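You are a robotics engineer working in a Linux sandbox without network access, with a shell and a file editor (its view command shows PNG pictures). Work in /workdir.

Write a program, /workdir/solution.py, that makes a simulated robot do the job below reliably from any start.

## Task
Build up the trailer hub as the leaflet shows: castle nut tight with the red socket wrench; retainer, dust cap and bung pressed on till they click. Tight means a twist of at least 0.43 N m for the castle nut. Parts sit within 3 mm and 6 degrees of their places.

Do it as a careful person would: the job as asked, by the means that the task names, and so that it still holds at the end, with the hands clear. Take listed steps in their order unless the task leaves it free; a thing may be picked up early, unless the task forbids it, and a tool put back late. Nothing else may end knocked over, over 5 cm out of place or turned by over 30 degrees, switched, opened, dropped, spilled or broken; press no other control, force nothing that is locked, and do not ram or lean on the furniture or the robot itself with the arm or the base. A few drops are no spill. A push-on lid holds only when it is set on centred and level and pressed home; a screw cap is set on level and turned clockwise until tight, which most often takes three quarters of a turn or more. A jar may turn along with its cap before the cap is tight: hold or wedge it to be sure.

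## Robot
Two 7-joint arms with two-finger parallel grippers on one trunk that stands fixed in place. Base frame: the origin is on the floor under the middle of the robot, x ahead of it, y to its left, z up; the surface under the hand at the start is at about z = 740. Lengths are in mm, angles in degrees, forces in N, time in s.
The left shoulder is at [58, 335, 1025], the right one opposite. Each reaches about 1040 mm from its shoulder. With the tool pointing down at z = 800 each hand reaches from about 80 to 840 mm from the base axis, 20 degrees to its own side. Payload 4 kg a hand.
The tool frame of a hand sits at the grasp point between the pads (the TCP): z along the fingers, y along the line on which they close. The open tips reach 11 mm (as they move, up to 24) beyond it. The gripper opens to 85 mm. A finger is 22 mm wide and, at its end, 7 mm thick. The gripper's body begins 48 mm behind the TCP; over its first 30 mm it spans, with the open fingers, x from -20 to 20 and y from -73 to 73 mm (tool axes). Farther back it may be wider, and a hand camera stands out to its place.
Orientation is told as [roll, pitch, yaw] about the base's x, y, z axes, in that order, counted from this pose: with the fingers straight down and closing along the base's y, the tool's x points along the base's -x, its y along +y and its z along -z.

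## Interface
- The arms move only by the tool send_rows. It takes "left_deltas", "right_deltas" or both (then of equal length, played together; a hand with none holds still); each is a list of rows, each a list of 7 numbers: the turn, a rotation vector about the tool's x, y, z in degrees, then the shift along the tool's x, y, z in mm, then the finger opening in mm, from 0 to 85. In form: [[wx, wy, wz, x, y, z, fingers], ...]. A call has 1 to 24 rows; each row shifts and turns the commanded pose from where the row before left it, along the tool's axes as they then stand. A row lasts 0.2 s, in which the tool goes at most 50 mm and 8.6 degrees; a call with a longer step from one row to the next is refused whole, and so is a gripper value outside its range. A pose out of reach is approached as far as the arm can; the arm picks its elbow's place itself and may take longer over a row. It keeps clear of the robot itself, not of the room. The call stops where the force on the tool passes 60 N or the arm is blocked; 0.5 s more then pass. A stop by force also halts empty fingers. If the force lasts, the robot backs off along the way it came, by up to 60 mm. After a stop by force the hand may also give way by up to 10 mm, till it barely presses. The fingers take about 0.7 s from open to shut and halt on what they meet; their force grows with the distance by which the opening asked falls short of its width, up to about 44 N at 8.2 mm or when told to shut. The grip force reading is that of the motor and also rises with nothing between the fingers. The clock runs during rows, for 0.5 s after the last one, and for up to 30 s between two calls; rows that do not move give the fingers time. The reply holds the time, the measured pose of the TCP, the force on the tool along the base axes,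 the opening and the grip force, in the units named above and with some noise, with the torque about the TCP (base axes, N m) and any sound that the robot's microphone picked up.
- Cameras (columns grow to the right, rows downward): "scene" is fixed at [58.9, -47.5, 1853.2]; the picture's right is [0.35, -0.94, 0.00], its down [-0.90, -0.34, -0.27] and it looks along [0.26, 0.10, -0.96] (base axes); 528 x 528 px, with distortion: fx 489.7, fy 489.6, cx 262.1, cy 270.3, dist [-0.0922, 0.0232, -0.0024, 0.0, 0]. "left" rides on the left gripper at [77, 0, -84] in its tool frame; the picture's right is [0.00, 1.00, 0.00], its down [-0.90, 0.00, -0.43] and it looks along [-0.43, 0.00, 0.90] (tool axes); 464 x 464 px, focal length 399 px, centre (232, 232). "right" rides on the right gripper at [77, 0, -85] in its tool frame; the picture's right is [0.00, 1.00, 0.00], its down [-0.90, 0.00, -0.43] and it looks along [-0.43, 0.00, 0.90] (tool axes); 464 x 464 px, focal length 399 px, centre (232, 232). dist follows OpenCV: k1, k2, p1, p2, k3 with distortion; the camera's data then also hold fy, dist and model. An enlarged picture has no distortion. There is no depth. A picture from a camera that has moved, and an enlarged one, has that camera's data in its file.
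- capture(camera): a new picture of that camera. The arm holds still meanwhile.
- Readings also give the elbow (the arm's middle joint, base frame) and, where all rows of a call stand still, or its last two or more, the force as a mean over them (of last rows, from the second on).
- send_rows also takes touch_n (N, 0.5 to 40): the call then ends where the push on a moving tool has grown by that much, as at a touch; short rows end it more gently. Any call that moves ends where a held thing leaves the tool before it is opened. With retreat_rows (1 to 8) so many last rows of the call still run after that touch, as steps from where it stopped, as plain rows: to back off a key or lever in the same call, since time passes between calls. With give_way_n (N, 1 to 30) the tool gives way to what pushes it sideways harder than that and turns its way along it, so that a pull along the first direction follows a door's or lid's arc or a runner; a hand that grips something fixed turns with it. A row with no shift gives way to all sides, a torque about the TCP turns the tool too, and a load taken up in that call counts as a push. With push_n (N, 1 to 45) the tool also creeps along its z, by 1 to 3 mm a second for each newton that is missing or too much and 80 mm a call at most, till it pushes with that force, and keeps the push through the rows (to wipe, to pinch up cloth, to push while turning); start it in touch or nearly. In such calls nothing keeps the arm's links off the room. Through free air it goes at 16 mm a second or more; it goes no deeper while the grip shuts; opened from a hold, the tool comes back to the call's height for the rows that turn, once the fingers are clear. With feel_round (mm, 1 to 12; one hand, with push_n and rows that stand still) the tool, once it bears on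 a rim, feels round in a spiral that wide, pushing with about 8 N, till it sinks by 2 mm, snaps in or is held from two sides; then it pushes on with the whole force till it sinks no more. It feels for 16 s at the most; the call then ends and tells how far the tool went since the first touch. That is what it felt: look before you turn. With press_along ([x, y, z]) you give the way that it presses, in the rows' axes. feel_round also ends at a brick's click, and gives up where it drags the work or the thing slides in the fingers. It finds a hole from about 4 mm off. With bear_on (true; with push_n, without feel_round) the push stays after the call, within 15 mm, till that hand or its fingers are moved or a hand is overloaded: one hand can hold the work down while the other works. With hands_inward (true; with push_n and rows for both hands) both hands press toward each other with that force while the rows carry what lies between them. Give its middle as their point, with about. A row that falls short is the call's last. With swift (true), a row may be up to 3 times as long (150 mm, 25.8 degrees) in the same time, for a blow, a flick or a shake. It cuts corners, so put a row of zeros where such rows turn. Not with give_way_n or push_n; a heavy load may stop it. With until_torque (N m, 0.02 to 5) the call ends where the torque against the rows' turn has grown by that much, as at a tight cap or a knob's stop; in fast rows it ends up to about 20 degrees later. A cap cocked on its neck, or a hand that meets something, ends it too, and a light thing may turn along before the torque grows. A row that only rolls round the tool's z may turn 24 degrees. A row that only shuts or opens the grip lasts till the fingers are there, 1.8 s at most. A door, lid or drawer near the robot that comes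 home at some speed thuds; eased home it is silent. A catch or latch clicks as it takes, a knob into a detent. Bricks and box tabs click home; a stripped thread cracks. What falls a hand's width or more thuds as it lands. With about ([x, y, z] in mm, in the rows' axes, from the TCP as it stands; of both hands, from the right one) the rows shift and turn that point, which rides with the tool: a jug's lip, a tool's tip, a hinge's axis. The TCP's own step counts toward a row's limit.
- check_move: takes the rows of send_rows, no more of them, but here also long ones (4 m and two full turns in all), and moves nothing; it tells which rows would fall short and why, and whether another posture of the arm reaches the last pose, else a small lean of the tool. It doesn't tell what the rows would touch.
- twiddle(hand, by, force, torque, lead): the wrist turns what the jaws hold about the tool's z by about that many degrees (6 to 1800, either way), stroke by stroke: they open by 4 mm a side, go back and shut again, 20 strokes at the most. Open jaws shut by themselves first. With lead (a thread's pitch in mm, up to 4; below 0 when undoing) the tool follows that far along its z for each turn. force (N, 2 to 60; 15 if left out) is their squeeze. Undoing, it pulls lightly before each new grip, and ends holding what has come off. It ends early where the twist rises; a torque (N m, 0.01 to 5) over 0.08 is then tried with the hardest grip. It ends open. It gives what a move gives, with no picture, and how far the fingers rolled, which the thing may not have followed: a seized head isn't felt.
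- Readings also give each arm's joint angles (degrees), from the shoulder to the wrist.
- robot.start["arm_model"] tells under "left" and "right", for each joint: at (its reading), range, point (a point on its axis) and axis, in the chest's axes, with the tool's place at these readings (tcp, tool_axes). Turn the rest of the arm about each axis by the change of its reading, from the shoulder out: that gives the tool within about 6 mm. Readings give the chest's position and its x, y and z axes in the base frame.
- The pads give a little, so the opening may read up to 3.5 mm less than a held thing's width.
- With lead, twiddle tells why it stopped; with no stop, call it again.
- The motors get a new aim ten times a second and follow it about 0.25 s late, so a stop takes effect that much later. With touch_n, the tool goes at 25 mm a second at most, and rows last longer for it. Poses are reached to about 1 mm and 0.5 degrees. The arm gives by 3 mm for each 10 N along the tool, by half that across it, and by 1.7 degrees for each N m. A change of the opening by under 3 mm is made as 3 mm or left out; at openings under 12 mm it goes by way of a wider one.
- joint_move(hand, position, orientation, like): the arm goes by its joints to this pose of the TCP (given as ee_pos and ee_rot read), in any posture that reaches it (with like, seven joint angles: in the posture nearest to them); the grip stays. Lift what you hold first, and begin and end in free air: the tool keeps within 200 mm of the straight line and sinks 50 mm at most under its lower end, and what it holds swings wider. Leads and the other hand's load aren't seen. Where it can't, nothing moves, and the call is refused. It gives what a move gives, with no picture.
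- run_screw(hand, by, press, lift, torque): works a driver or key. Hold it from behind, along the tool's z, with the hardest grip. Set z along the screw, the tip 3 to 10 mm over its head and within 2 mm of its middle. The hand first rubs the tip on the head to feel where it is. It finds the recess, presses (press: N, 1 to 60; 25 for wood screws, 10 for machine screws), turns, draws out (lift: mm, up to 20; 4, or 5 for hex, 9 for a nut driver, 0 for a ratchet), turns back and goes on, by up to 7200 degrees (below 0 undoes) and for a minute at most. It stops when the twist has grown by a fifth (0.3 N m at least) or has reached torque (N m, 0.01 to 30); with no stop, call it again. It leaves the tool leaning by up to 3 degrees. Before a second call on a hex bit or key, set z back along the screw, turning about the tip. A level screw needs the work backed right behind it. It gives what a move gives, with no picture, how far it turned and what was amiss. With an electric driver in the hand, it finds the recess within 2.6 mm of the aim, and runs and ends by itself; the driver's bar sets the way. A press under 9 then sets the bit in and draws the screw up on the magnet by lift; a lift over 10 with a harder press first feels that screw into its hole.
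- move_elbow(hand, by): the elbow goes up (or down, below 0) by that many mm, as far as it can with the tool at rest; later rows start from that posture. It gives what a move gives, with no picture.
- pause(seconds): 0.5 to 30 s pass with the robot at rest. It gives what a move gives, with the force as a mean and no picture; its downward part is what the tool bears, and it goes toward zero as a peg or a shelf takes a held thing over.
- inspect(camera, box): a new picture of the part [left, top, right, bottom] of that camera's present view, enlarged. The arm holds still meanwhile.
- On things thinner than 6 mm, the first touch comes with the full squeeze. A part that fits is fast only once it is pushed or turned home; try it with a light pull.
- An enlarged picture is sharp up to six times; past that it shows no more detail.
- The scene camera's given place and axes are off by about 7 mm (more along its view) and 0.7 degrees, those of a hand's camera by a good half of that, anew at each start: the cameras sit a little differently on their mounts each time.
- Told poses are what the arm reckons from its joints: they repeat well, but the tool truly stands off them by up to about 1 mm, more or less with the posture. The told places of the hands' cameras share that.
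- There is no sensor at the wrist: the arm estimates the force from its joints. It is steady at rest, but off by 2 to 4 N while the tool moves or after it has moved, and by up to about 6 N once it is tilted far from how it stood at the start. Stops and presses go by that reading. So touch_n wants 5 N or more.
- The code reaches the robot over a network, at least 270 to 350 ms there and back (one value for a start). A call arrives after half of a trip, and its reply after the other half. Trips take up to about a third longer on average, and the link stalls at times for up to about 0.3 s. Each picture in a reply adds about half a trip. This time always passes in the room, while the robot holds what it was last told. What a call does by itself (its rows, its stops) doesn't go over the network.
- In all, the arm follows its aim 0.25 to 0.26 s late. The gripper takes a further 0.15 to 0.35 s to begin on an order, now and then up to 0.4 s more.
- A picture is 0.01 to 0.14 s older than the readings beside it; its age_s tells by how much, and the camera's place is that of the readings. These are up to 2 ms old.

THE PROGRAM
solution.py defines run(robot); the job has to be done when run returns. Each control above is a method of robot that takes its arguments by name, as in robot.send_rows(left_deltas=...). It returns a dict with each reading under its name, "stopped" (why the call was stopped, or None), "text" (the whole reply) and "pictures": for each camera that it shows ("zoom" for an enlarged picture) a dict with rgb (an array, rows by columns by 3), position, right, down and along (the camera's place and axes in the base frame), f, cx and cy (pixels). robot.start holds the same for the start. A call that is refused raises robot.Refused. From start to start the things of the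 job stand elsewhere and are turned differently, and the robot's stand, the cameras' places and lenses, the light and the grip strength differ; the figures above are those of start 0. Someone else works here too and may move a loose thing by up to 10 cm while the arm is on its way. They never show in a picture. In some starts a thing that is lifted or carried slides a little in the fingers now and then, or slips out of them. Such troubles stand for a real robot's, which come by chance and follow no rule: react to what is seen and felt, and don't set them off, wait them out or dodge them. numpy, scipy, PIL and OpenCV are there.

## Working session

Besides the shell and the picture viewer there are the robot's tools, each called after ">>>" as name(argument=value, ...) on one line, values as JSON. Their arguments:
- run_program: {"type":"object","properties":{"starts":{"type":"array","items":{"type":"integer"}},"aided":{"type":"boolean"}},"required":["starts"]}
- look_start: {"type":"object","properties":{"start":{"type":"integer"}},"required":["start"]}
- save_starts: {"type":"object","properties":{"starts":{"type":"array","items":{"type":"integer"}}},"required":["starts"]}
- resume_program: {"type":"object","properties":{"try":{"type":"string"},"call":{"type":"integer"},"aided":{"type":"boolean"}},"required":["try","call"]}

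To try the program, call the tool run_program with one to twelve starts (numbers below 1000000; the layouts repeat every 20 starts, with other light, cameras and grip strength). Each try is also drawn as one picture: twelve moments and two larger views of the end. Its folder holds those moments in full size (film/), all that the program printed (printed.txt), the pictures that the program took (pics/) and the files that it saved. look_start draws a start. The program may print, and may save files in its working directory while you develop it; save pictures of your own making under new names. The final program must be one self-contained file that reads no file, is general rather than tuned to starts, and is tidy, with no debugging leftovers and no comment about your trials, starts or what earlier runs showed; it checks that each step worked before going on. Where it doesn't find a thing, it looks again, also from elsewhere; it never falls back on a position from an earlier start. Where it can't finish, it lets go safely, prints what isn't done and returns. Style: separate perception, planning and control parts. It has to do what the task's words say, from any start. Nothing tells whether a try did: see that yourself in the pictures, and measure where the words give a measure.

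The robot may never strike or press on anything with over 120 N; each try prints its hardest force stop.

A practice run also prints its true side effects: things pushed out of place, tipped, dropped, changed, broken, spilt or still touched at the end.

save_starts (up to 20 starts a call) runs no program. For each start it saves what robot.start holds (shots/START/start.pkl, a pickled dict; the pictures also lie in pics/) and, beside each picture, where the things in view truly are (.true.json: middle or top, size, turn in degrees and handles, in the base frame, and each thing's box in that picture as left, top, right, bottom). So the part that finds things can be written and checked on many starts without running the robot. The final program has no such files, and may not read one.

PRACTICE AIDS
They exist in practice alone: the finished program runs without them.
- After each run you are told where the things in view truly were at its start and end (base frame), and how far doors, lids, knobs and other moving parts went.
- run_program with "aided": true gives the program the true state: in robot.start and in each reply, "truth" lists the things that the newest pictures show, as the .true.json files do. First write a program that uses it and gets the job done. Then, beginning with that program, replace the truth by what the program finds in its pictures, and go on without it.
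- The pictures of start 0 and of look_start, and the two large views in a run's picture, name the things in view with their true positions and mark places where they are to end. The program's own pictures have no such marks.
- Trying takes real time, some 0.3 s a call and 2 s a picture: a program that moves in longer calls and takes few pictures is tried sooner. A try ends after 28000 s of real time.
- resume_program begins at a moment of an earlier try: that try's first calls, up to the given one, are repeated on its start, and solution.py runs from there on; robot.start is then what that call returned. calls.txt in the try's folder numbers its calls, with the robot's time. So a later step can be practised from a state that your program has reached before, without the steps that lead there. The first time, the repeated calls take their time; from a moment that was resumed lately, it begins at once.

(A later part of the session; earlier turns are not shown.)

```bash
cd /workdir; cut -c1-230 runs/040_start0/dbg.txt | grep -v -e '   held' -e 'carry \[' | head -330
```

```text
  36 survey [('spindl', 1.0), ('red so', 0.99), ('nut re', 0.98), ('rubber', 0.97), ('hub ca', 0.95), ('dust c', 0.92), ('small ', 0.91), ('castle', 0.9), ('large ', 0.88), ('grease', 0.88)]
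  65    calib [ 1.5  2.   3.3 -0.4  0.   0.3 -0.7 -2.6 -0.1] [0.99, 0.98, 0.89, 0.96, 1.0, 1.0] [array([ 0.1, -0. ]), array([ 0.1, -0.2]), array([-0.1, -0.2])]
  65 axis right [480.7 149.9 740. ] -0.15
  93    calib [ 0.2  2.4  0.2  0.1  0.2  0.1 -0.6 -0.  -0. ] [0.96, 0.99, 0.94, 0.96, 0.96, 1.0] [array([-0. , -0.1]), array([ 0.1, -0.1]), array([-0., -0.])]
  93 axis left [480.1 150.  740. ] -0.2
  93 == grease seal
  93   grasp left [605.4 180.9 740. ] roll 170 lean 0.0 aside 0 gap 17
  97   grasp left [603.8 178.4 740. ] roll 170 lean 0.0 aside 0 gap 17
 108   close 0.85 e(-0.2 -0.2 0.0 t0) moved [-0.  -0.5  0. ]
 120    stop [604.  178.4 762.9] [0.7 1.  1.7] stopped in row 1 (left hand): the held thing left the tool; the commanded pose is now the 
 120   gripped [0.2 0.6 0.4] 39.1 [0.7 1.  1.7]
 124 DROP grease seal r 50 h 176 lean -2
 126     ['heard: thud']
 130     fits [(4.7, 0.72, 90, 740), (4.4, 0.7, 90, 740), (3.7, 0.72, 90, 740), (3.5, 0.7, 90, 740), (1.0, 0.41, 78, 740)]
 130   fallen? [653.3 250.7 750. ] 0.72 90 740 e(1.0 -0.2 0.7 t90)
 130   grasp left [657.1 250.3 764.7] roll 148 lean 0.0 aside 0 gap -8
 130   tip 90 None
 142   close 0.54 e(0.5 0.0 0.7 t90) moved [-0.6  0.2  0. ]
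 153   missed
 160     fits [(4.1, 0.67, 90, 740), (3.9, 0.66, 90, 740), (3.3, 0.67, 90, 740), (3.1, 0.66, 90, 740), (1.4, 0.46, 118, 740)]
 160   fallen? [649.3 249.6 750. ] 0.67 90 740 e(0.5 0.4 0.7 t90)
 176     fits [(5.0, 0.75, 90, 740), (4.3, 0.69, 90, 740), (4.0, 0.75, 90, 740), (3.4, 0.69, 90, 740), (1.0, 0.41, 104, 740)]
 176   fallen? [650.3 248.3 750. ] 0.75 90 740 e(0.5 0.7 0.7 t90)
 176   grasp left [650.4 256.3 764.7] roll 148 lean 0.0 aside 0 gap -8
 176   tip 90 None
 191   close 0.38 e(0.7 0.0 0.7 t90) moved [ 0.2 -0.7  0. ]
 203   gripped [ 1.  -0.1 -0.5] 37.5 [0.7 0.6 2.9]
 213   set down 0.4 [0.  0.2 1. ]
 228     fits [(4.1, 0.67, 91, 740), (3.9, 0.66, 89, 740), (3.3, 0.67, 91, 740), (3.1, 0.66, 89, 740), (1.5, 0.48, 121, 740)]
 228   fallen? [512.3 501.5 750. ] 0.67 91 740 e(0.7 0.6 0.7 t90)
 240     fits [(4.8, 0.74, 90, 740), (4.4, 0.7, 90, 740), (3.9, 0.74, 90, 740), (3.5, 0.7, 90, 740), (1.6, 0.48, 59, 740)]
 240   fallen? [512.7 498.9 750. ] 0.74 90 740 e(0.4 0.4 0.7 t90)
 240   grasp left [510.8 495.6 764.8] roll 90 lean 0.0 aside 0 gap 88
 240   tip 90 (269, -36.437728270379196, 90.4377282703792)
 254   close 0.5 e(-0.1 1.4 0.7 t90) moved [-0.4  1.1  0. ]
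 265   gripped [ 0.1 -0.   0.7] 39.1 [-1.4  1.   1.6]
 278   set down 10.5 [2.4 1.  3.1]
 290     fits [(5.4, 0.81, 176, 740), (5.0, 0.77, 3, 740), (4.3, 0.8, 3, 740), (3.1, 0.66, 3, 743), (2.9, 0.64, 177, 743)]
 290   fallen? [503.3 497.6 750. ] 0.81 176 740 e(-0.4 0.2 1.4 t0)
 290   grasp left [508.3 500.3 749.4] roll 180 lean 0.0 aside 0 gap 84
 290   tip 176 (269, -36.0, 90.0)
 305   close 0.46 e(-0.3 2.0 1.4 t0) moved [0.1 1.8 0. ]
 315   gripped [0.4 0.4 1.1] 39.1 [-0.1  0.1  3.3]
 325   set down 1.3 [-0.6  0.9  3. ]
 341     fits [(4.6, 0.72, 89, 740), (3.9, 0.66, 91, 740), (3.7, 0.72, 89, 740), (3.1, 0.66, 91, 740), (1.5, 0.47, 122, 740)]
 341   fallen? [511.7 507.1 750. ] 0.72 89 740 e(-0.4 1.0 0.7 t90)
 353     fits [(4.5, 0.7, 91, 740), (4.4, 0.7, 90, 740), (3.6, 0.7, 91, 740), (3.5, 0.7, 90, 740), (1.9, 0.52, 120, 740)]
 353   fallen? [511. 504. 750.] 0.7 91 740 e(-0.7 0.5 0.7 t90)
 353   grasp left [510.  501.2 764.7] roll 269 lean 0.0 aside 0 gap 93
 353   tip 89 (268, -35.41754131129504, 89.41754131129504)
 367   close 0.47 e(-0.9 1.6 0.7 t90) moved [-0.2  0.7  0. ]
 381   gripped [ 0.2 -0.3  0.8] 37.2 [-1.9 -0.2  2.2]
 394   set down 11.1 [0.5 0.9 2.6]
 406     fits [(4.9, 0.75, 177, 740), (4.8, 0.75, 4, 740), (3.6, 0.73, 178, 740), (3.5, 0.71, 166, 740), (3.2, 0.68, 11, 740)]
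 406   fallen? [501.7 502.8 750. ] 0.75 177 740 e(-1.6 1.3 -18.5 t90)
 406   grasp left [507.2 505.3 749.5] roll 180 lean 0.0 aside 0 gap 86
 406   tip 177 (269, -36.0, 90.0)
 421   close 0.0 e(6.4 7.3 -18.5 t90) moved [8. 6. 0.]
 421   missed
 430     fits [(4.5, 0.72, 177, 740), (4.3, 0.81, 0, 741), (4.1, 0.68, 4, 740), (3.4, 0.7, 2, 743), (3.3, 0.69, 168, 740)]
 430   fallen? [537.9 446.5 750. ] 0.72 177 740 e(28.1 -54.4 -18.6 t90)
 438     fits [(7.2, 0.98, 180, 740), (6.8, 0.95, 0, 740), (3.5, 0.71, 168, 740), (2.2, 0.58, 5, 744), (2.2, 0.57, 16, 741)]
 438   fallen? [540.2 451.2 750. ] 0.98 180 740 e(28.2 -54.5 -19.9 t90)
 438   grasp left [537.1 449.5 748.1] roll 180 lean 0.0 aside 0 gap 65
 438   tip 180 (270, -36.0, 90.0)
 458   close 0.65 e(28.4 -54.2 -19.9 t90) moved [0.2 0.3 0. ]
 466   gripped [0.2 0.4 1.1] 39.1 [-0.7  1.   3.9]
 476   set down 0.5 [0.9 1.3 3. ]
 493     fits [(3.9, 0.65, 89, 740), (3.8, 0.65, 90, 740), (3.1, 0.65, 90, 740), (3.1, 0.65, 89, 740), (1.9, 0.52, 121, 740)]
 493   fallen? [535.1 451.1 750. ] 0.65 89 740 e(0.1 0.7 -0.3 t90)
 505     fits [(4.0, 0.66, 90, 740), (3.9, 0.66, 90, 740), (3.2, 0.66, 90, 740), (3.1, 0.66, 90, 740), (1.8, 0.51, 59, 740)]
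 505   fallen? [534.6 448.2 750. ] 0.66 90 740 e(0.0 0.1 -0.3 t90)
 505   grasp left [532.9 445.2 764.7] roll 270 lean 0.0 aside 0 gap 47
 505   tip 90 (269, -36.320221954392665, 90.32022195439266)
 519   close 0.57 e(0.1 0.2 -0.3 t90) moved [0.1 0.2 0. ]
 529   gripped [ 0.1 -0.   0.5] 39.1 [-1.4  1.5  3.6]
 542   set down 10.7 [-0.1  1.5  3.9]
 554     fits [(5.9, 0.85, 177, 740), (5.7, 0.83, 3, 740), (3.4, 0.7, 167, 740), (3.0, 0.65, 3, 741), (2.6, 0.61, 1, 744)]
 554   fallen? [529.2 449.9 750. ] 0.85 177 740 e(-0.2 0.4 1.4 t0)
 554   grasp left [531.5 448.4 749.4] roll 180 lean 0.0 aside 0 gap 70
 554   tip 177 (269, -36.0, 90.0)
 569   close 0.43 e(-0.0 1.7 1.4 t0) moved [0.2 1.3 0. ]
 582   gripped [-0.2  0.9  1.1] 38.8 [-1.6  0.9  4.8]
 583    stop [530.7 454.  776.2] [-0.8  0.2  0.7] stopped in row 2 (left hand): the held thing left the tool; the commanded pose is now the 
 583   SLIPPED [530.7 454.  776.2] 38.8
 590     fits [(5.6, 0.82, 3, 740), (5.1, 0.78, 177, 740), (3.3, 0.68, 163, 740), (3.0, 0.65, 171, 741), (2.9, 0.64, 11, 740)]
 590   fallen? [528.7 449.2 750. ] 0.82 3 740 e(0.2 0.5 1.5 t0)
 590   grasp left [532.4 447.6 741.5] roll 180 lean 0.0 aside 0 gap 70
 605   close 0.86 e(1.1 0.1 1.5 t0) moved [ 0.9 -0.4  0. ]
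 610   gripped [ 0.2 -0.3  1.2] 37.2 [-0.3  0.7  3.9]
 616   hold 0.86 [ 0.8  0.6 -0.7] e(1.9 -0.3 2.1 t4)
 628   lowered 74.8 [ -0.8  -0.5 -74.2] [-1.7  0.2  1.2]
 633   seen 0.76 over seat 3.6 tilt 10 e(0.3 0.8 0.1 t11)
 658    pressed [477.4 151.5 822.6] [-5.5  2.6 47. ] 38.1 False
 659    stop [476.3 151.4 830.9] [ 0.2  0.4 -0.4] stopped in row 4 (left hand): the held thing left the tool; the commanded pose is now the 
 661   left -0.9
 666   seen 0.81 over seat -1.0 tilt 0 e(-0.0 -0.3 -0.5 t0)
 666 RECOVERED grease seal 539 ([480.0, 150.0, 794.0], -53.0, 0)
 666 == large bearing
 666   grasp left [653.3 423.1 740. ] roll 240 lean 0.0 aside 0 gap 31
 672   grasp left [651.6 420.7 740. ] roll 240 lean 0.0 aside 0 gap 30
 683   close 0.94 e(0.0 0.1 0.5 t0) moved [0.4 0.3 0. ]
 693   gripped [-0.4  0.   0.1] 42.8 [-0.1  0.1  1.5]
 700 DROP large bearing r 35 h 170 lean 36
 702     ['heard: thud']
 707     fits [(2.5, 0.56, 90, 740), (0.1, 0.31, 89, 740), (-0.9, 0.2, 117, 739), (-1.5, 0.14, 59, 740), (-1.6, 0.16, 98, 740)]
 707   fallen? [318.2  62.2 750. ] 0.56 90 740 e(-220.3 -148.8 4.3 t0)
 707     fits [(0.6, 0.36, 90, 740), (0.6, 0.35, 106, 740), (-0.2, 0.28, 103, 740), (-0.2, 0.28, 74, 740), (-0.6, 0.22, 93, 740)]
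 707   fallen? [319.9 266.4 750. ] 0.35 106 740 e(-193.5 45.3 2.4 t0)
 707     fits [(0.4, 0.34, 109, 810), (0.1, 0.31, 90, 740), (-0.0, 0.3, 90, 774), (-0.0, 0.29, 122, 740), (-0.1, 0.29, 121, 774)]
 707   fallen? [404.2 280.8 750. ] 0.34 109 810 e(-91.3 55.5 72.4 t0)
 729     fits [(1.7, 0.49, 93, 740), (1.4, 0.44, 57, 740), (0.4, 0.35, 90, 740), (-0.2, 0.29, 109, 740), (-0.3, 0.27, 104, 740)]
 729   fallen? [408.9 368.8 750. ] 0.49 93 740 e(-120.3 140.8 4.2 t0)
 729     fits [(0.7, 0.37, 90, 740), (-0.3, 0.27, 91, 740), (-0.4, 0.26, 102, 740), (-0.5, 0.26, 109, 740), (-0.5, 0.26, 102, 740)]
 729   fallen? [344.2 271.8 750. ] 0.37 90 740 e(-181.5 46.9 4.3 t0)
 729     fits [(1.3, 0.47, 92, 740), (0.9, 0.4, 88, 740), (0.3, 0.34, 93, 774), (0.1, 0.31, 109, 810), (-0.1, 0.29, 93, 810)]
 729   fallen? [424.6 287.3 750. ] 0.47 92 740 e(-109.8 81.0 4.2 t0)
 754     fits [(7.9, 0.92, 0, 750), (6.3, 0.91, 1, 752), (5.5, 0.73, 3, 741), (3.9, 0.68, 6, 751), (3.2, 0.62, 8, 740)]
 754   fallen? [531.8 219.7 750. ] 0.92 0 750 e(0.0 -0.2 0.6 t0)
 754   grasp left [534.1 208.8 750.1] roll 250 lean 0.0 aside 0 gap 10
 771   close 0.9 e(-0.0 -0.0 0.6 t0) moved [-0.   0.2  0. ]
 785   gripped [ 0.2 -0.5  0.1] 42.5 [-0.2  0.6  0.9]
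 790   hold 0.92 [ 0.6  0.4 -0.5] e(0.5 0.1 0.8 t1)
 796   lowered 74.9 [  0.4  -0.3 -74.1] [ 1.  -0.9  1.4]
 801   seen 0.76 over seat 15.7 tilt 0 e(0.1 0.0 -0.3 t0)
 824    stop [481.9 150.5 837.2] [-1.9  0.5  3.3] stopped in row 1 (left hand): the held thing left the tool; the commanded pose is now the 
 824    pressed [481.9 150.5 837.2] [-1.9  0.5  3.3] 26.7 False
 827   left 0.1
 830   seen 0.74 over seat -1.3 tilt 0 e(0.2 0.2 -1.3 t0)
 830 RECOVERED large bearing 126 ([480.0, 150.0, 806.0], -55.0, 0)
 830 == hub casting
 830   grasp left [428.7 272.  740. ] roll 297 lean 0.0 aside 0 gap 33
 836   grasp left [384.4 294.7 740. ] roll 198 lean 0.0 aside 0 gap 33
 840   grasp left [384.5 294.4 740. ] roll 198 lean 0.0 aside 0 gap 33
 848   close 0.88 e(0.6 0.4 0.0 y0 t0) moved [0.1 0.  0. ]
 860   gripped [ 0.   0.2 -0.1] 56.4 [0.5 0.2 1.1]
 865 DROP hub casting r 56 h 173 lean 5
 874     fits [(4.6, 0.53, 1, 740), (4.2, 0.51, 1, 740), (-0.7, 0.24, 148, 740), (-0.8, 0.24, 167, 740), (-1.2, 0.21, 149, 740)]
 874   fallen? [648.1 453.1 750. ] 0.53 1 740 e(1.9 0.7 0.3 y-1 t0)
 890   grasp left [628.6 426.4 740.3] roll 193 lean 0.0 aside 0 gap 36
 899   close 0.83 e(0.7 0.5 0.3 y-0 t0) moved [-1.2 -0.2  0. ]
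 913   gripped [0.2 0.3 0.2] 56.4 [0.5 2.1 0.9]
 920   hold 0.86 [ 0.2  0.  -0.1] e(0.3 0.5 0.7 y-0 t1)
 935   lowered 50.6 [  1.1  -0.1 -98.4] [ 0.3  0.6 -4.9]
 940   seen 0.99 over seat -0.9 tilt 0 e(0.1 -0.4 -0.9 y-0 t0)
 952    pressed [480.3 150.2 882. ] [-4.3  3.  20.1] 45.0 False
 955   left 0.2
 958   seen 0.99 over seat -1.0 tilt 0 e(0.1 -0.1 -1.0 y-0 t0)
 958 RECOVERED hub casting 90 ([480.0, 150.0, 825.0], 180.0, 0)
 958 == small bearing
 958   grasp left [600.  302.2 740. ] roll 30 lean 0.0 aside 0 gap 31
 965   grasp left [601.2 302.2 740. ] roll 30 lean 0.0 aside 0 gap 31
 975   close 1.0 e(-0.4 0.1 0.5 t0) moved [-0.6 -0.2  0. ]
 982   gripped [0.6 0.1 0.5] 38.8 [-0.7  0.2  0.5]
 988 DROP small bearing r 92 h 116 lean 23
 989     ['heard: thud']
 997     fits [(2.3, 0.65, 90, 740), (0.5, 0.36, 90, 740), (-0.1, 0.29, 70, 740), (-1.1, 0.17, 56, 740), (-1.2, 0.19, 68, 740)]
 997   fallen? [373.8 439.9 750. ] 0.65 90 740 e(-78.2 203.3 12.6 t0)
 997     fits [(6.3, 0.95, 0, 740), (5.0, 0.95, 1, 740), (5.0, 0.95, 1, 740), (1.7, 0.47, 62, 740), (1.2, 0.45, 36, 740)]
 997   fallen? [443.8 245.4 750. ] 0.95 0 740 e(-0.2 0.6 0.6 t0)
 997   grasp left [446.8 244.6 740.1] roll 279 lean 0.0 aside 6 gap 2
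1016   close 0.99 e(-0.1 0.4 0.6 t0) moved [ 0.1 -0.2  0. ]
1028   gripped [-0.2  0.4 -0.4] 38.4 [-0.9  1.4  1.7]
1034   hold 0.9 [-0.1  0.1 -0.3] e(0.8 0.0 0.8 t0)
1040   lowered 113.1 [  0.1   0.8 -35.9] [-0.1  0.5  1.2]
1045   seen 0.71 over seat 11.4 tilt 0 e(0.4 0.6 1.9 t6)
1064    pressed [480.  148.9 880.9] [-4.2  2.8 48.1] 20.1 False
1066    stop [479.9 149.9 892.4] [-0.9  0.8  0.6] stopped in row 5 (left hand): the held thing left the tool; the commanded pose is now the 
1068   left 0.8
1070   seen 0.86 over seat -0.4 tilt 0 e(0.1 -0.2 -0.9 t0)
1070 RECOVERED small bearing 80 ([480.0, 150.0, 849.0], 119.0, 0)
1070 == spindle washer
1070   grasp left [369.    9.9 758. ] roll 180 lean 0.0 aside 0 gap 47
1074   grasp left [370.4  10.1 758. ] roll 180 lean 0.0 aside 0 gap 47
1084   close 1.0 e(0.2 -0.4 0.0 t0) moved [-0.2 -0.4  0. ]
1094   gripped [0.5 0.1 0.4] 31.9 [-0.9 -0.9  1.5]
1100 DROP spindle washer r 41 h 171 lean 37
1103     ['heard: thud']
1105     ['heard: thud, thud']
1106     fits [(3.2, 0.77, 49, 740), (3.1, 0.76, 49, 741), (2.2, 0.77, 49, 741), (1.4, 0.5, 49, 740), (-2.6, 0.0, 90, 740)]
1106   fallen? [268.5  96.3 750. ] 0.77 49 740 e(-211.4 473.3 751.7 t0)
1106   grasp right [277.2  96.3 752.4] roll 63 lean 0.0 aside 0 gap 25
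1113   tip 49 (244, 54.0, -49.18337913576199)
1128   close 0.0 e(-214.4 472.4 751.7 t0) moved [-3.  -0.8  0. ]
1128   missed
1140    posture [251.4  98.8 999.8] [ 250.8   99.2 1000. ] [ 26.6  50.8 -86.1  82.8  51.   92.   64.9]
1164     fits [(-0.2, 0.28, 28, 740), (-0.4, 0.25, 59, 740), (-0.5, 0.23, 34, 739), (-0.6, 0.21, 50, 740), (-0.7, 0.22, 24, 738)]
1164   fallen? [ 522. -101.  750.] 0.28 28 740 e(45.3 274.1 747.3 t0)
1182     fits [(3.1, 0.75, 54, 740), (2.4, 0.58, 90, 740), (2.2, 0.76, 54, 740), (1.9, 0.58, 90, 740), (1.5, 0.56, 90, 740)]
1182   fallen? [267.8 156.3 750. ] 0.75 54 740 e(-218.2 533.5 752.4 t0)
1191     fits [(0.7, 0.44, 78, 740), (0.7, 0.42, 87, 740), (0.6, 0.42, 87, 740), (0.5, 0.36, 93, 748), (0.4, 0.38, 78, 748)]
1191   fallen? [369.8  30.2 750. ] 0.42 87 740 e(-103.0 397.6 754.3 t0)
1204    posture [277.1 180.  999.5] [ 277.4  179.9 1000. ] [-63.1 -36.7 -78.9 113.  -16.1  73.3 -79.8]
1212     fits [(4.2, 0.92, 78, 750), (3.6, 0.82, 78, 740), (2.5, 0.67, 71, 740), (0.7, 0.38, 86, 750), (0.6, 0.38, 86, 750)]
1212   fallen? [405.3  77.5 750. ] 0.92 78 750 e(-92.6 453.6 764.5 t0)
1212   grasp left [392.5  76.1 766. ] roll 50 lean 0.0 aside 0 gap 11
1212   tip 78 None
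1231   close 0.25 e(-85.8 461.9 764.5 t0) moved [6.7 8.6 0. ]
1231   missed
1240     fits [(5.4, 0.93, 96, 740), (5.2, 0.9, 84, 740), (5.0, 0.89, 96, 748), (4.3, 0.93, 96, 740), (4.1, 0.9, 84, 740)]
1240   fallen? [393.6 -12.4 750. ] 0.93 96 740 e(-106.5 356.4 754.5 t0)
1240   grasp left [380.5 -22.6 756.7] roll 137 lean 0.0 aside 0 gap -1
1240   tip 96 None
1255   close 0.24 e(-100.6 359.8 754.5 t0) moved [6.  3.4 0. ]
1255   missed
1263     fits [(3.2, 0.77, 72, 748), (2.3, 0.64, 72, 748), (2.2, 0.77, 72, 740), (2.0, 0.73, 68, 740), (1.7, 0.67, 72, 740)]
1263   fallen? [347.8  32.7 750. ] 0.77 72 748 e(-143.2 391.9 762.2 t0)
1263   grasp left [345.7  14.9 763.6] roll 228 lean 0.0 aside 3 gap 9
1263   tip 72 None
1276   close 0.21 e(-139.3 396.4 762.2 t0) moved [4.  4.4 0. ]
1276   missed
1298     fits [(3.1, 0.76, 54, 740), (0.9, 0.5, 54, 740), (-0.4, 0.21, 90, 740), (-0.5, 0.21, 90, 740), (-2.1, 0.0, 89, 740)]
1298   fallen? [268. 226. 750.] 0.76 54 740 e(-218.4 608.1 752.5 t0)
1318    posture [ 269.4  231.3 1000.5] [ 268.6  231.1 1000. ] [-67.  -36.1 -80.2 115.2  -9.6  74.3 -91.3]
1325     fits [(1.4, 0.5, 76, 740), (1.4, 0.5, 75, 750), (1.3, 0.49, 66, 750), (0.1, 0.32, 58, 750), (-0.2, 0.26, 81, 740)]
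1325   fallen? [420. 185. 750.] 0.5 76 740 e(-69.9 553.5 754.4 t0)
1342     fits [(3.4, 0.79, 74, 748), (3.4, 0.79, 74, 740), (2.9, 0.92, 73, 740), (2.7, 0.88, 73, 748), (1.7, 0.55, 67, 748)]
1342   fallen? [392.4 -12.  750. ] 0.79 74 740 e(-82.6 377.9 754.3 t0)
1348     fits [(4.2, 0.79, 98, 748), (3.4, 0.79, 98, 748), (3.0, 0.74, 77, 748), (2.9, 0.93, 77, 740), (2.7, 0.77, 98, 740)]
1348   fallen? [393.4 -13.  750. ] 0.79 98 748 e(-100.8 356.9 762.6 t0)
1348   grasp left [386.2 -18.1 764.9] roll 137 lean 0.0 aside 3 gap 9
1348   tip 98 None
1362   close 0.25 e(-104.5 353.0 762.6 t0) moved [-3.6 -3.9  0. ]
1362   missed
1369     fits [(3.2, 0.77, 69, 740), (2.2, 0.77, 69, 740), (1.4, 0.5, 71, 740), (1.4, 0.5, 68, 748), (1.0, 0.44, 69, 748)]
1369   fallen? [347.8  32.7 750. ] 0.77 69 740 e(-125.2 416.2 754.0 t0)
1369   grasp left [361.8  37.4 755.3] roll 134 lean 0.0 aside 0 gap -2
1369   tip 69 None
1381   close 0.18 e(-123.2 415.4 754.0 t0) moved [ 2.  -0.8  0. ]
1381   missed
1389     fits [(4.2, 0.79, 102, 748), (3.4, 0.79, 102, 748), (1.9, 0.7, 75, 748), (1.5, 0.48, 80, 748), (1.4, 0.5, 78, 748)]
1389   fallen? [347.2  32.8 750. ] 0.79 102 748 e(-121.8 415.3 762.7 t0)
1389   grasp left [365.2  40.3 765.1] roll 134 lean 0.0 aside 0 gap 7
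1389   tip 102 None
1401   close 0.0 e(-122.2 412.8 762.7 t0) moved [-0.7 -2.5  0. ]
1401   missed
1421     fits [(1.4, 0.47, 86, 740), (1.1, 0.47, 86, 740), (0.9, 0.41, 94, 740), (0.8, 0.41, 94, 740), (0.0, 0.3, 77, 748)]
1421   fallen? [347.3  33.5 750. ] 0.47 86 740 e(-128.7 421.2 754.5 t0)
1436     fits [(3.2, 0.77, 61, 748), (3.2, 0.77, 61, 740), (3.2, 0.77, 61, 740), (2.2, 0.77, 61, 748), (1.4, 0.51, 71, 748)]
1436   fallen? [346.4  34.  750. ] 0.77 61 740 e(-141.4 401.2 753.3 t0)
1446    posture [323.5  14.4 999.7] [ 322.5   14.5 1000. ] [  3.4  36.6 -77.4  94.6  36.5  78.3  71.1]
1460     fits [(3.4, 0.79, 78, 740), (2.4, 0.82, 78, 748), (1.2, 0.44, 87, 740), (1.2, 0.44, 85, 748), (1.0, 0.45, 77, 740)]
1460   fallen? [347.2  33.2 750. ] 0.79 78 740 e(-127.4 420.8 754.5 t0)
1466     fits [(3.1, 0.75, 54, 740), (3.1, 0.75, 54, 740), (1.4, 0.5, 54, 740), (-2.1, 0.0, 32, 740), (-2.6, 0.0, 93, 740)]
1466   fallen? [268. 227. 750.] 0.75 54 740 e(-218.2 602.7 752.4 t0)
1475     fits [(3.5, 0.81, 75, 740), (1.7, 0.67, 75, 740), (-0.6, 0.21, 86, 740), (-0.7, 0.19, 94, 740), (-0.8, 0.21, 86, 740)]
1475   fallen? [389.3 127.8 750. ] 0.81 75 740 e(-92.5 517.4 754.4 t0)
1475   grasp left [394.1 142.4 755.9] roll 130 lean 0.0 aside 0 gap -28
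1475   tip 75 None
1486   missed
1493     fits [(2.5, 0.59, 84, 748), (2.4, 0.82, 82, 740), (2.3, 0.79, 82, 748), (2.1, 0.55, 96, 748), (2.0, 0.59, 84, 748)]
1493   fallen? [347.  34. 750.] 0.59 84 748 e(-120.7 418.2 762.5 t0)
1493     fits [(3.2, 0.76, 76, 740), (2.9, 0.73, 75, 748), (2.8, 0.71, 77, 748), (2.1, 0.76, 77, 740), (1.9, 0.52, 96, 748)]
1493   fallen? [393. -12. 750.] 0.76 76 740 e(-83.3 382.2 754.4 t0)
1493   grasp left [405.7   5.2 755.9] roll 223 lean 0.0 aside 0 gap -2
1493   tip 76 None
1510   close 0.36 e(-82.2 375.0 754.4 t0) moved [ 1.1 -7.2  0. ]
1518   gripped [0.1 0.3 0.5] 0.0 [-0.7  1.   0.9]
1520   missed
1527     fits [(2.8, 0.71, 68, 740), (2.7, 0.7, 73, 748), (2.6, 0.68, 73, 748), (2.1, 0.74, 68, 748), (1.1, 0.53, 73, 740)]
1527   fallen? [347.6  33.6 750. ] 0.71 68 740 e(-141.4 399.2 754.0 t0)
1542     fits [(1.8, 0.56, 80, 748), (1.6, 0.65, 80, 740), (1.1, 0.42, 92, 748), (0.9, 0.42, 92, 748), (0.9, 0.41, 85, 740)]
1542   fallen? [347.6  34.  750. ] 0.56 80 748 e(-121.4 421.9 762.5 t0)
1542     fits [(2.1, 0.55, 87, 740), (1.9, 0.52, 87, 740), (1.8, 0.51, 87, 748), (1.7, 0.55, 87, 740), (1.6, 0.53, 80, 740)]
1542   fallen? [393.3 -12.5 750. ] 0.55 87 740 e(-86.1 381.0 754.5 t0)
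1542   grasp left [347.5  22.2 755.2] roll 227 lean 0.0 aside 0 gap -2
1542   tip 68 None
1559   close 0.33 e(-137.1 395.3 754.0 t0) moved [ 4.3 -4.   0. ]
1559   missed
1566     fits [(4.2, 0.79, 105, 740), (2.2, 0.78, 75, 740), (2.2, 0.77, 75, 748), (1.7, 0.5, 78, 748), (1.6, 0.53, 75, 748)]
1566   fallen? [347.  33. 750.] 0.79 105 740 e(-123.6 416.7 754.7 t0)
1594     fits [(4.4, 0.95, 72, 748), (3.9, 0.88, 72, 740), (3.8, 0.86, 72, 748), (3.8, 0.85, 72, 740), (1.2, 0.48, 65, 740)]
1594   fallen? [393.2 -12.8 750. ] 0.95 72 748 e(-80.1 381.5 762.2 t0)
1613     fits [(2.0, 0.53, 88, 748), (2.0, 0.53, 88, 748), (1.8, 0.51, 87, 740), (1.6, 0.53, 88, 748), (1.6, 0.53, 88, 748)]
1613   fallen? [393.6 -12.  750. ] 0.53 88 748 e(-84.9 384.0 762.5 t0)
1613   grasp left [404.1   7.1 764.4] roll 225 lean 0.0 aside 0 gap 11
1613   tip 88 None
1627   close 0.22 e(-84.2 379.7 762.5 t0) moved [ 0.7 -4.5  0. ]
1627   missed
1634     fits [(3.5, 0.81, 73, 740), (3.3, 0.78, 68, 740), (2.2, 0.77, 68, 748), (2.0, 0.73, 68, 740), (1.8, 0.56, 73, 740)]
1634   fallen? [348.  33. 750.] 0.81 73 740 e(-120.0 416.7 754.3 t0)
1648     fits [(2.7, 0.88, 80, 740), (2.4, 0.65, 80, 748), (2.4, 0.58, 83, 740), (2.0, 0.53, 97, 740), (1.9, 0.58, 83, 740)]
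1648   fallen? [348.   33.6 750. ] 0.88 80 740 e(-123.5 420.5 754.5 t0)
1648     fits [(1.9, 0.53, 86, 740), (1.6, 0.49, 92, 740), (1.5, 0.53, 86, 740), (1.4, 0.51, 80, 748), (1.4, 0.51, 79, 740)]
1648   fallen? [393.2 -12.8 750. ] 0.53 86 740 e(-86.3 378.7 754.5 t0)
1667     fits [(3.2, 0.77, 61, 740), (2.2, 0.77, 61, 748), (2.2, 0.77, 61, 740), (1.9, 0.58, 70, 748), (0.9, 0.5, 61, 748)]
1667   fallen? [347.1  34.3 750. ] 0.77 61 740 e(-141.1 399.6 753.3 t0)
1667     fits [(2.2, 0.77, 54, 740), (1.4, 0.5, 53, 740), (0.9, 0.5, 54, 740), (0.9, 0.5, 54, 740), (-2.6, 0.0, 93, 740)]
1667   fallen? [268. 191. 750.] 0.77 54 740 e(-212.9 556.4 752.4 t0)
1678     fits [(3.2, 0.77, 77, 740), (-0.1, 0.29, 79, 740), (-0.6, 0.22, 91, 740), (-0.7, 0.22, 91, 740), (-2.1, 0.0, 94, 740)]
1678   fallen? [368.2  59.3 750. ] 0.77 77 740 e(-113.4 447.3 754.4 t0)
1678   grasp left [373.6  72.2 756. ] roll 132 lean 0.0 aside 3 gap 2
1678   tip 77 None
1690   close 0.0 e(-104.9 455.2 754.4 t0) moved [8.9 7.9 0. ]
1690   missed
1694 FAILED spindle washer Trouble("the spindle washer can't be grasped") ([487.0, -377.0, 2.0], 105.0, 0)
1694 == castle nut
1694   grasp left [279.4  25.6 740. ] roll 69 lean 0.0 aside 0 gap 29
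1697   grasp left [279.5  24.9 740. ] roll 68 lean 0.0 aside 0 gap 30
1707   close 0.96 e(0.4 -0.2 0.0 y-0 t0) moved [-0.1 -0.1  0. ]
1714   gripped [-0.4  0.   0.4] 23.9 [-0.7  0.3  0.8]
1721 DROP castle nut r 99 h 116 lean -27
1722     ['heard: thud']
1730     fits [(8.0, 0.97, 90, 740), (8.0, 0.97, 90, 740), (6.4, 0.97, 90, 740), (6.4, 0.97, 90, 740), (3.6, 0.67, 96, 740)]
1730   fallen? [324.5 179.5 750. ] 0.97 90 740 e(-0.2 0.6 0.0 y-22 t90)
1730   grasp left [332.6 179.8 752. ] roll 221 lean 0.0 aside 0 gap 11
1730   tip 90 None
1743   close 0.95 e(0.2 -0.5 0.0 y-22 t90) moved [ 0.4 -1.   0. ]
1751   gripped [ 0.  -0.3 -0.2] 27.6 [-0.5  0.7  1.8]
1761   set down 0.0 [-0.6  0.8  1.5]
1773     fits [(6.4, 0.99, 90, 740), (5.1, 0.99, 90, 740), (3.6, 0.69, 90, 740), (2.9, 0.69, 90, 740), (1.0, 0.42, 78, 740)]
1773   fallen? [468.7 460.2 750. ] 0.99 90 740 e(-0.6 0.4 0.0 y-17 t90)
1773   grasp left [467.3 467.1 752. ] roll 270 lean 0.0 aside 0 gap 167
1773   tip 90 (91, -36.11941545952604, 90.11941545952604)
1788   close 0.93 e(-0.2 0.4 0.0 y-17 t90) moved [0.4 0.1 0. ]
1802   gripped [0.4 0.1 0.2] 27.6 [0.7 1.3 2.8]
1812   set down 9.0 [-2.3  0.7  1.6]
1824     fits [(5.3, 0.76, 0, 740), (5.2, 0.75, 0, 740), (3.7, 0.6, 179, 740), (3.5, 0.58, 174, 740), (3.2, 0.62, 172, 740)]
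1824   fallen? [465.5 461.3 750. ] 0.76 0 740 e(0.3 0.3 0.1 y-0 t0)
1824   grasp left [468.2 461.3 740.1] roll 179 lean 0.0 aside 0 gap 143
1838   close 0.98 e(0.5 -0.1 0.1 y-0 t0) moved [ 0.2 -0.4  0. ]
1843   gripped [-0.1 -0.1  0. ] 23.9 [-1.2  0.   1.5]
1844   hold 0.95 [ 0.4  0.1 -0.6] e(0.7 0.6 1.3 y-1 t0)
1844 RECOVERED castle nut 121 ([469.0, 460.0, 767.0], -13.0, 0)
1854   hold 0.99 [ 0.1 -0.1 -0.4] e(1.1 0.4 1.4 y0 t0)
1859   set down 1.1 [-1.   1.8  2.9]
1866 == nut retainer
1866   grasp left [ 302.2 -222.7  740. ] roll 180 lean 0.0 aside 0 gap 140
1869   grasp left [ 296.7 -225.   740. ] roll 180 lean 0.0 aside 0 gap 144
1879   close 1.0 e(0.9 -0.6 0.0 t0) moved [ 0.2 -0.6  0. ]
```

```bash
cd /workdir; cut -c1-230 runs/040_start1/dbg.txt | head -90; echo; echo ------; cut -c1-230 runs/040_start3/dbg.txt | head -50
```

```text
  38 survey [('spindl', 1.0), ('red so', 0.99), ('hub ca', 0.99), ('nut re', 0.99), ('castle', 0.99), ('rubber', 0.94), ('small ', 0.93), ('grease', 0.93), ('dust c', 0.9), ('large ', 0.75)]
  66    calib [ 0.6  0.1 -1.   0.3 -0.1 -0.2  2.3 -1.3  0. ] [0.96, 0.96, 0.85, 0.88, 1.0, 1.0] [array([ 0.2, -0.4]), array([-0.1, -0.2]), array([0., 0.])]
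  66 axis right [579.1  51.6 740. ] -0.07
  93    calib [ 1.3 -0.8  3.7  0.1  0.2  0.1  0.9 -1.4 -0.2] [0.97, 0.96, 0.9, 0.88, 0.96, 1.0] [array([ 0.1, -0.1]), array([ 0.1, -0. ]), array([ 0., -0.])]
  93 axis left [580.   50.2 740. ] -0.25
  93 == grease seal
  93   grasp left [422.3 337.6 740. ] roll 180 lean 0.0 aside 0 gap 47
  98   grasp left [426.8 334.3 740. ] roll 180 lean 0.0 aside 0 gap 42
 109   close 0.82 e(0.3 0.1 0.0 t0) moved [ 0.5 -0.2  0. ]
 122   gripped [ 0.1 -0.3  0.2] 39.1 [ 0.2 -0.4  1.9]
 129 DROP grease seal r 67 h 134 lean 29
 131     ['heard: thud']
 135     fits [(0.2, 0.32, 170, 738), (-0.3, 0.26, 11, 742), (-0.8, 0.21, 102, 741), (-0.8, 0.21, 85, 740), (-1.0, 0.21, 102, 741)]
 135   fallen? [708.9  28.5 750. ] 0.32 170 738 e(-0.5 -0.3 -6.9 t22)
 143     fits [(3.6, 0.71, 158, 739), (3.0, 0.65, 158, 740), (3.0, 0.65, 22, 740), (2.8, 0.62, 22, 740), (1.4, 0.43, 171, 737)]
 143   fallen? [738.1  22.5 750. ] 0.71 158 739 e(0.4 -0.1 -1.0 t22)
 154     fits [(0.7, 0.38, 127, 740), (0.5, 0.34, 96, 740), (0.2, 0.32, 85, 740), (0.2, 0.32, 50, 740), (-0.3, 0.27, 5, 740)]
 154   fallen? [741.1  11.8 750. ] 0.38 127 740 e(-1.9 4.8 9.5 t22)
 154     fits [(-0.1, 0.28, 117, 740), (-0.8, 0.21, 60, 740), (-0.9, 0.18, 87, 740), (-1.0, 0.21, 174, 740), (-1.8, 0.13, 3, 741)]
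 154   fallen? [708.  42. 750.] 0.28 117 740 e(-22.4 36.0 10.8 t22)
 154   grasp left [724.5  18.4 755.7] roll 111 lean 10.0 aside 0 gap 2
 154   tip 158 None
 175   close 0.61 e(0.0 0.8 -1.0 t22) moved [-0.5  1.   0. ]
 187   gripped [0.3 0.3 0.3] 39.1 [-2.4  0.3  1.6]
 189   carry [805, 800, 790, 790, 785, 785, 785, 785, 785, 785, 785, 785, 785, 785]
 201   set down 0.5 [ 0.  -1.2  2.1]
 212     fits [(5.1, 0.78, 3, 740), (4.8, 0.75, 176, 740), (3.0, 0.65, 10, 740), (2.9, 0.65, 9, 740), (2.7, 0.62, 169, 740)]
 212   fallen? [505.7 457.4 750. ] 0.78 3 740 e(0.2 0.5 1.4 t0)
 212   grasp left [512.4 458.6 741.4] roll 180 lean 0.0 aside 0 gap 61
 226   close 0.86 e(1.3 0.4 1.4 t0) moved [ 1.1 -0.1  0. ]
 233   gripped [ 0.1 -0.2  0.6] 39.1 [ 0.  -0.1  0.7]
 234   carry [785, 785, 785, 785, 785, 785, 785, 785, 785, 785, 795, 815, 920, 930]
 242    held [ 0.4 -0.4 -0.6] 0.74 swung [-0.8 -0.4  0.9] 0.83 ang 2.1
 242   hold 0.74 [ 0.4 -0.4 -0.6] e(1.1 -0.8 2.2 t4)
 248   lowered 74.4 [  0.2  -0.2 -74.6] [-0.2  2.3  0.8]
 253   seen 0.73 over seat 5.9 tilt 8 e(0.1 0.9 0.3 t5)
 278    pressed [577.3  51.3 822.3] [-8.9  4.2 53.9] 37.7 False
 280    stop [576.8  52.4 824. ] [-1.3 -1.4  0.1] stopped in row 5 (left hand): the held thing left the tool; the commanded pose is now the 
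 282   left -1.2
 285   seen 0.77 over seat -2.1 tilt 0 e(0.1 0.3 -1.6 t0)
 285 RECOVERED grease seal 153 ([580.0, 50.0, 794.0], -38.0, 0)
 285 == large bearing
 285   grasp left [386.1 160.9 740. ] roll 200 lean 0.0 aside 0 gap 32
 289   grasp left [387.7 158.  740. ] roll 190 lean 0.0 aside 0 gap 32
 301   close 0.99 e(-0.0 0.4 0.5 t0) moved [ 0.3 -0.7  0. ]
 307   gripped [0.  0.  0.2] 42.9 [ 0.1 -0.3  1. ]
 313 DROP large bearing r 40 h 173 lean -22
 314     ['heard: thud']
 316     ['heard: thud']
 319     fits [(1.7, 0.53, 53, 740), (1.4, 0.48, 53, 740), (-0.8, 0.19, 127, 740), (-2.9, 0.0, 131, 740), (-3.2, 0.0, 177, 740)]
 319   fallen? [365.1 -76.  750. ] 0.53 53 740 e(235.9 -416.1 742.1 t108)
 319     fits [(2.1, 0.52, 53, 740), (1.6, 0.47, 127, 740), (1.4, 0.49, 53, 740), (1.3, 0.47, 53, 740), (-3.2, 0.0, 177, 740)]
 319   fallen? [367.  280.4 750. ] 0.52 53 740 e(143.9 -123.9 742.1 t108)
 319     fits [(2.3, 0.54, 53, 740), (-0.8, 0.22, 127, 740), (-2.8, 0.0, 133, 740), (-2.8, 0.0, 121, 740), (-3.2, 0.0, 176, 740)]
 319   fallen? [366.7  65.5 750. ] 0.54 53 740 e(140.2 -338.6 742.1 t108)
 332     fits [(-0.8, 0.2, 140, 740), (-0.9, 0.19, 145, 755), (-0.9, 0.19, 140, 740), (-0.9, 0.19, 127, 755), (-1.0, 0.17, 130, 754)]
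 332   fallen? [728.2  -9.9 750. ] 0.2 140 740 e(588.9 -432.6 738.0 t108)
 348     fits [(-1.2, 0.16, 129, 754), (-1.3, 0.15, 126, 753), (-1.7, 0.13, 75, 754), (-1.7, 0.1, 117, 740), (-2.4, 0.0, 140, 739)]
 348   fallen? [727.9 -12.4 750. ] 0.16 129 754 e(588.6 -432.0 753.2 t108)
 348     fits [(-0.2, 0.27, 60, 740), (-0.3, 0.26, 60, 740), (-0.7, 0.21, 90, 740), (-0.8, 0.22, 90, 740), (-2.9, 0.0, 108, 740)]
 348   fallen? [364.9 -45.2 750. ] 0.27 60 740 e(242.7 -462.3 742.8 t108)
 348     fits [(0.2, 0.33, 77, 740), (-0.6, 0.24, 73, 775), (-0.7, 0.21, 77, 775), (-0.8, 0.22, 115, 740), (-1.1, 0.21, 109, 775)]
 348   fallen? [ 594.1 -285.6  750. ] 0.33 77 740 e(459.3 -692.5 742.9 t108)
 348   grasp left [373.1  53.4 756.5] roll 222 lean 0.0 aside 0 gap 39
 348   tip 53 None
 376   close 0.0 e(238.3 -372.5 742.1 t108) moved [-3.   5.1  0. ]
 376   missed
 403     fits [(-0.9, 0.19, 170, 754), (-1.0, 0.2, 41, 754), (-1.0, 0.18, 149, 740), (-1.0, 0.18, 145, 754), (-1.1, 0.17, 141, 739)]
 403   fallen? [727.8 -10.2 750. ] 0.19 170 754 e(592.7 -422.7 745.7 t108)
 403     fits [(1.5, 0.46, 76, 740), (0.7, 0.37, 105, 740), (-2.3, 0.0, 100, 740), (-2.3, 0.0, 75, 740), (-2.9, 0.0, 108, 740)]
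 403   fallen? [583.2 401.8 750. ] 0.46 76 740 e(446.8 -26.5 743.0 t108)
 423     fits [(2.2, 0.53, 76, 740), (2.0, 0.47, 104, 740), (-0.7, 0.21, 104, 740), (-1.0, 0.19, 91, 740), (-2.3, 0.0, 77, 740)]
 423   fallen? [ 586. -268.  750.] 0.53 76 740 e(448.7 -691.8 743.0 t108)
 430     fits [(1.4, 0.49, 104, 750), (1.2, 0.4, 105, 740), (-0.0, 0.3, 76, 750), (0.0, 0.3, 76, 740), (-0.6, 0.24, 71, 750)]
 430   fallen? [586.  -6. 750.] 0.49 104 750 e(451.4 -439.3 750.8 t108)
 430     fits [(1.4, 0.45, 104, 740), (-0.7, 0.23, 91, 740), (-0.9, 0.19, 75, 740), (-1.1, 0.19, 70, 740), (-1.4, 0.16, 174, 739)]
 430   fallen? [ 586. -390.  750.] 0.45 104 740 e(448.0 -809.6 740.8 t108)
 430     fits [(-0.7, 0.23, 34, 740), (-1.2, 0.19, 109, 740), (-1.4, 0.17, 110, 740), (-1.4, 0.16, 45, 740), (-1.4, 0.16, 17, 740)]
 430   fallen? [728.2  -9.4 750. ] 0.23 34 740 e(592.0 -441.5 738.4 t108)
 449     fits [(1.9, 0.5, 116, 740), (1.7, 0.48, 64, 740), (-2.3, 0.0, 64, 740), (-2.8, 0.0, 115, 740), (-3.2, 0.0, 177, 740)]
 449   fallen? [ 364. -279.  750.] 0.5 116 740 e(251.8 -721.3 740.2 t108)
 456     fits [(2.3, 0.54, 90, 740), (0.9, 0.39, 125, 740), (0.0, 0.3, 89, 740), (-1.2, 0.17, 117, 740), (-1.7, 0.14, 164, 738)]
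 456   fallen? [ 409.7 -108.3  750. ] 0.54 90 740 e(266.4 -530.5 742.3 t108)
 456     fits [(1.9, 0.5, 132, 740), (1.9, 0.5, 132, 740), (1.4, 0.48, 48, 740), (1.4, 0.48, 48, 740), (-3.2, 0.0, 180, 740)]
 456   fallen? [ 366.4 -203.   750. ] 0.5 132 740 e(239.9 -624.4 738.9 t108)
 456     fits [(1.3, 0.47, 48, 740), (-0.5, 0.25, 132, 740), (-0.8, 0.21, 132, 740), (-2.8, 0.0, 48, 740), (-3.2, 0.0, 176, 740)]
 456   fallen? [ 366.  -399.6  750. ] 0.47 48 740 e(262.2 -832.5 741.5 t108)
 472     fits [(1.8, 0.54, 37, 740), (1.7, 0.48, 143, 740), (-0.6, 0.24, 143, 740), (-0.6, 0.22, 37, 740), (-3.3, 0.0, 177, 740)]
 472   fallen? [ 628.5 -617.3  750. ] 0.54 37 740 e(488.8 -1048.4 739.5 t108)
 472     fits [(-0.3, 0.27, 37, 740), (-0.5, 0.24, 143, 740), (-2.3, 0.0, 37, 740), (-2.8, 0.0, 143, 740), (-3.3, 0.0, 177, 740)]

------
  37 survey [('spindl', 1.0), ('red so', 0.99), ('nut re', 0.99), ('castle', 0.97), ('rubber', 0.96), ('grease', 0.93), ('dust c', 0.89), ('hub ca', 0.85), ('small ', 0.82), ('large ', 0.74)]
  65    calib [ 1.6 -0.2 -4.9 -0.  -0.4 -0.1 -1.   0.4  0.1] [0.99, 0.99, 0.88, 0.88, 1.0, 1.0] [array([0.4, 0.5]), array([0.1, 0.2]), array([0.1, 0.3])]
  65 axis right [529.6   0.2 740. ] -0.6
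  93    calib [ 2.6  1.2  9.7 -0.2 -0.1 -0.   1.4 -0.1  0.4] [0.97, 0.99, 0.87, 0.88, 1.0, 1.0] [array([-0.1, -0. ]), array([-0. , -0.1]), array([-0. ,  0.1])]
  93 axis left [530.9   0.  740. ] -0.24
  93 == grease seal
  93   grasp left [374.7  58.8 740. ] roll 180 lean 0.0 aside 0 gap 40
  97   grasp left [372.8  57.8 740. ] roll 180 lean 0.0 aside 0 gap 41
 108   close 0.79 e(1.3 0.1 0.0 t0) moved [-0.5  0.3  0. ]
 121   gripped [0.2 0.1 0.8] 37.9 [-0.2  0.8  3.4]
 128 DROP grease seal r 62 h 161 lean 36
 129     ['heard: thud']
 138     fits [(-0.8, 0.21, 121, 740), (-0.8, 0.2, 59, 740), (-1.2, 0.19, 87, 740), (-1.8, 0.0, 123, 740), (-1.8, 0.0, 58, 740)]
 138   fallen? [ 588.2 -172.1  750. ] 0.21 121 740 e(-5.9 28.5 11.2 t159)
 150     fits [(3.2, 0.66, 160, 740), (3.1, 0.66, 18, 740), (3.0, 0.64, 18, 740), (2.3, 0.56, 159, 740), (0.9, 0.39, 7, 740)]
 150   fallen? [ 582.3 -177.5  750. ] 0.66 160 740 e(0.5 -1.4 0.3 t159)
 150   grasp right [ 593.2 -189.2  756. ] roll 204 lean 0.0 aside 0 gap 12
 158   tip 160 None
 169   close 0.56 e(-0.3 0.6 0.3 t159) moved [-0.8  2.2  0. ]
 176   gripped [ 0.3 -0.   1. ] 39.1 [-0.2  0.9  1.8]
 176 Traceback (most recent call last):
  File "solution.py", line 1977, in run
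    try: main(Spy(robot))
         ~~~~^^^^^^^^^^^^
  File "solution.py", line 2014, in main
    dbg('==', kind.name); cycle(job, kind); t0 = CLOCK[0]; job.fit(kind); dbg('RECOVERED', kind.name, round(CLOCK[0] - t0), tru(kind))
                                                           ~~~~~~~^^^^^^
  File "solution.py", line 1963, in g
    return f(job, *a, **k)
  File "solution.py", line 1804, in fit
    self.put_on(kind)
    ~~~~~~~~~~~^^^^^^
  File "solution.py", line 1736, in put_on
    self.take(kind)
    ~~~~~~~~~^^^^^^
  File "solution.py", line 1606, in take
    scene.fallen[kind] = self.lay_in_the_clear()
                         ~~~~~~~~~~~~~~~~~~~~~^^
  File "solution.py", line 1624, in lay_in_the_clear
    raise Trouble(f"there is no room to set the {kind.name} upright")
<run_path>.Trouble: there is no room to set the grease seal upright
```

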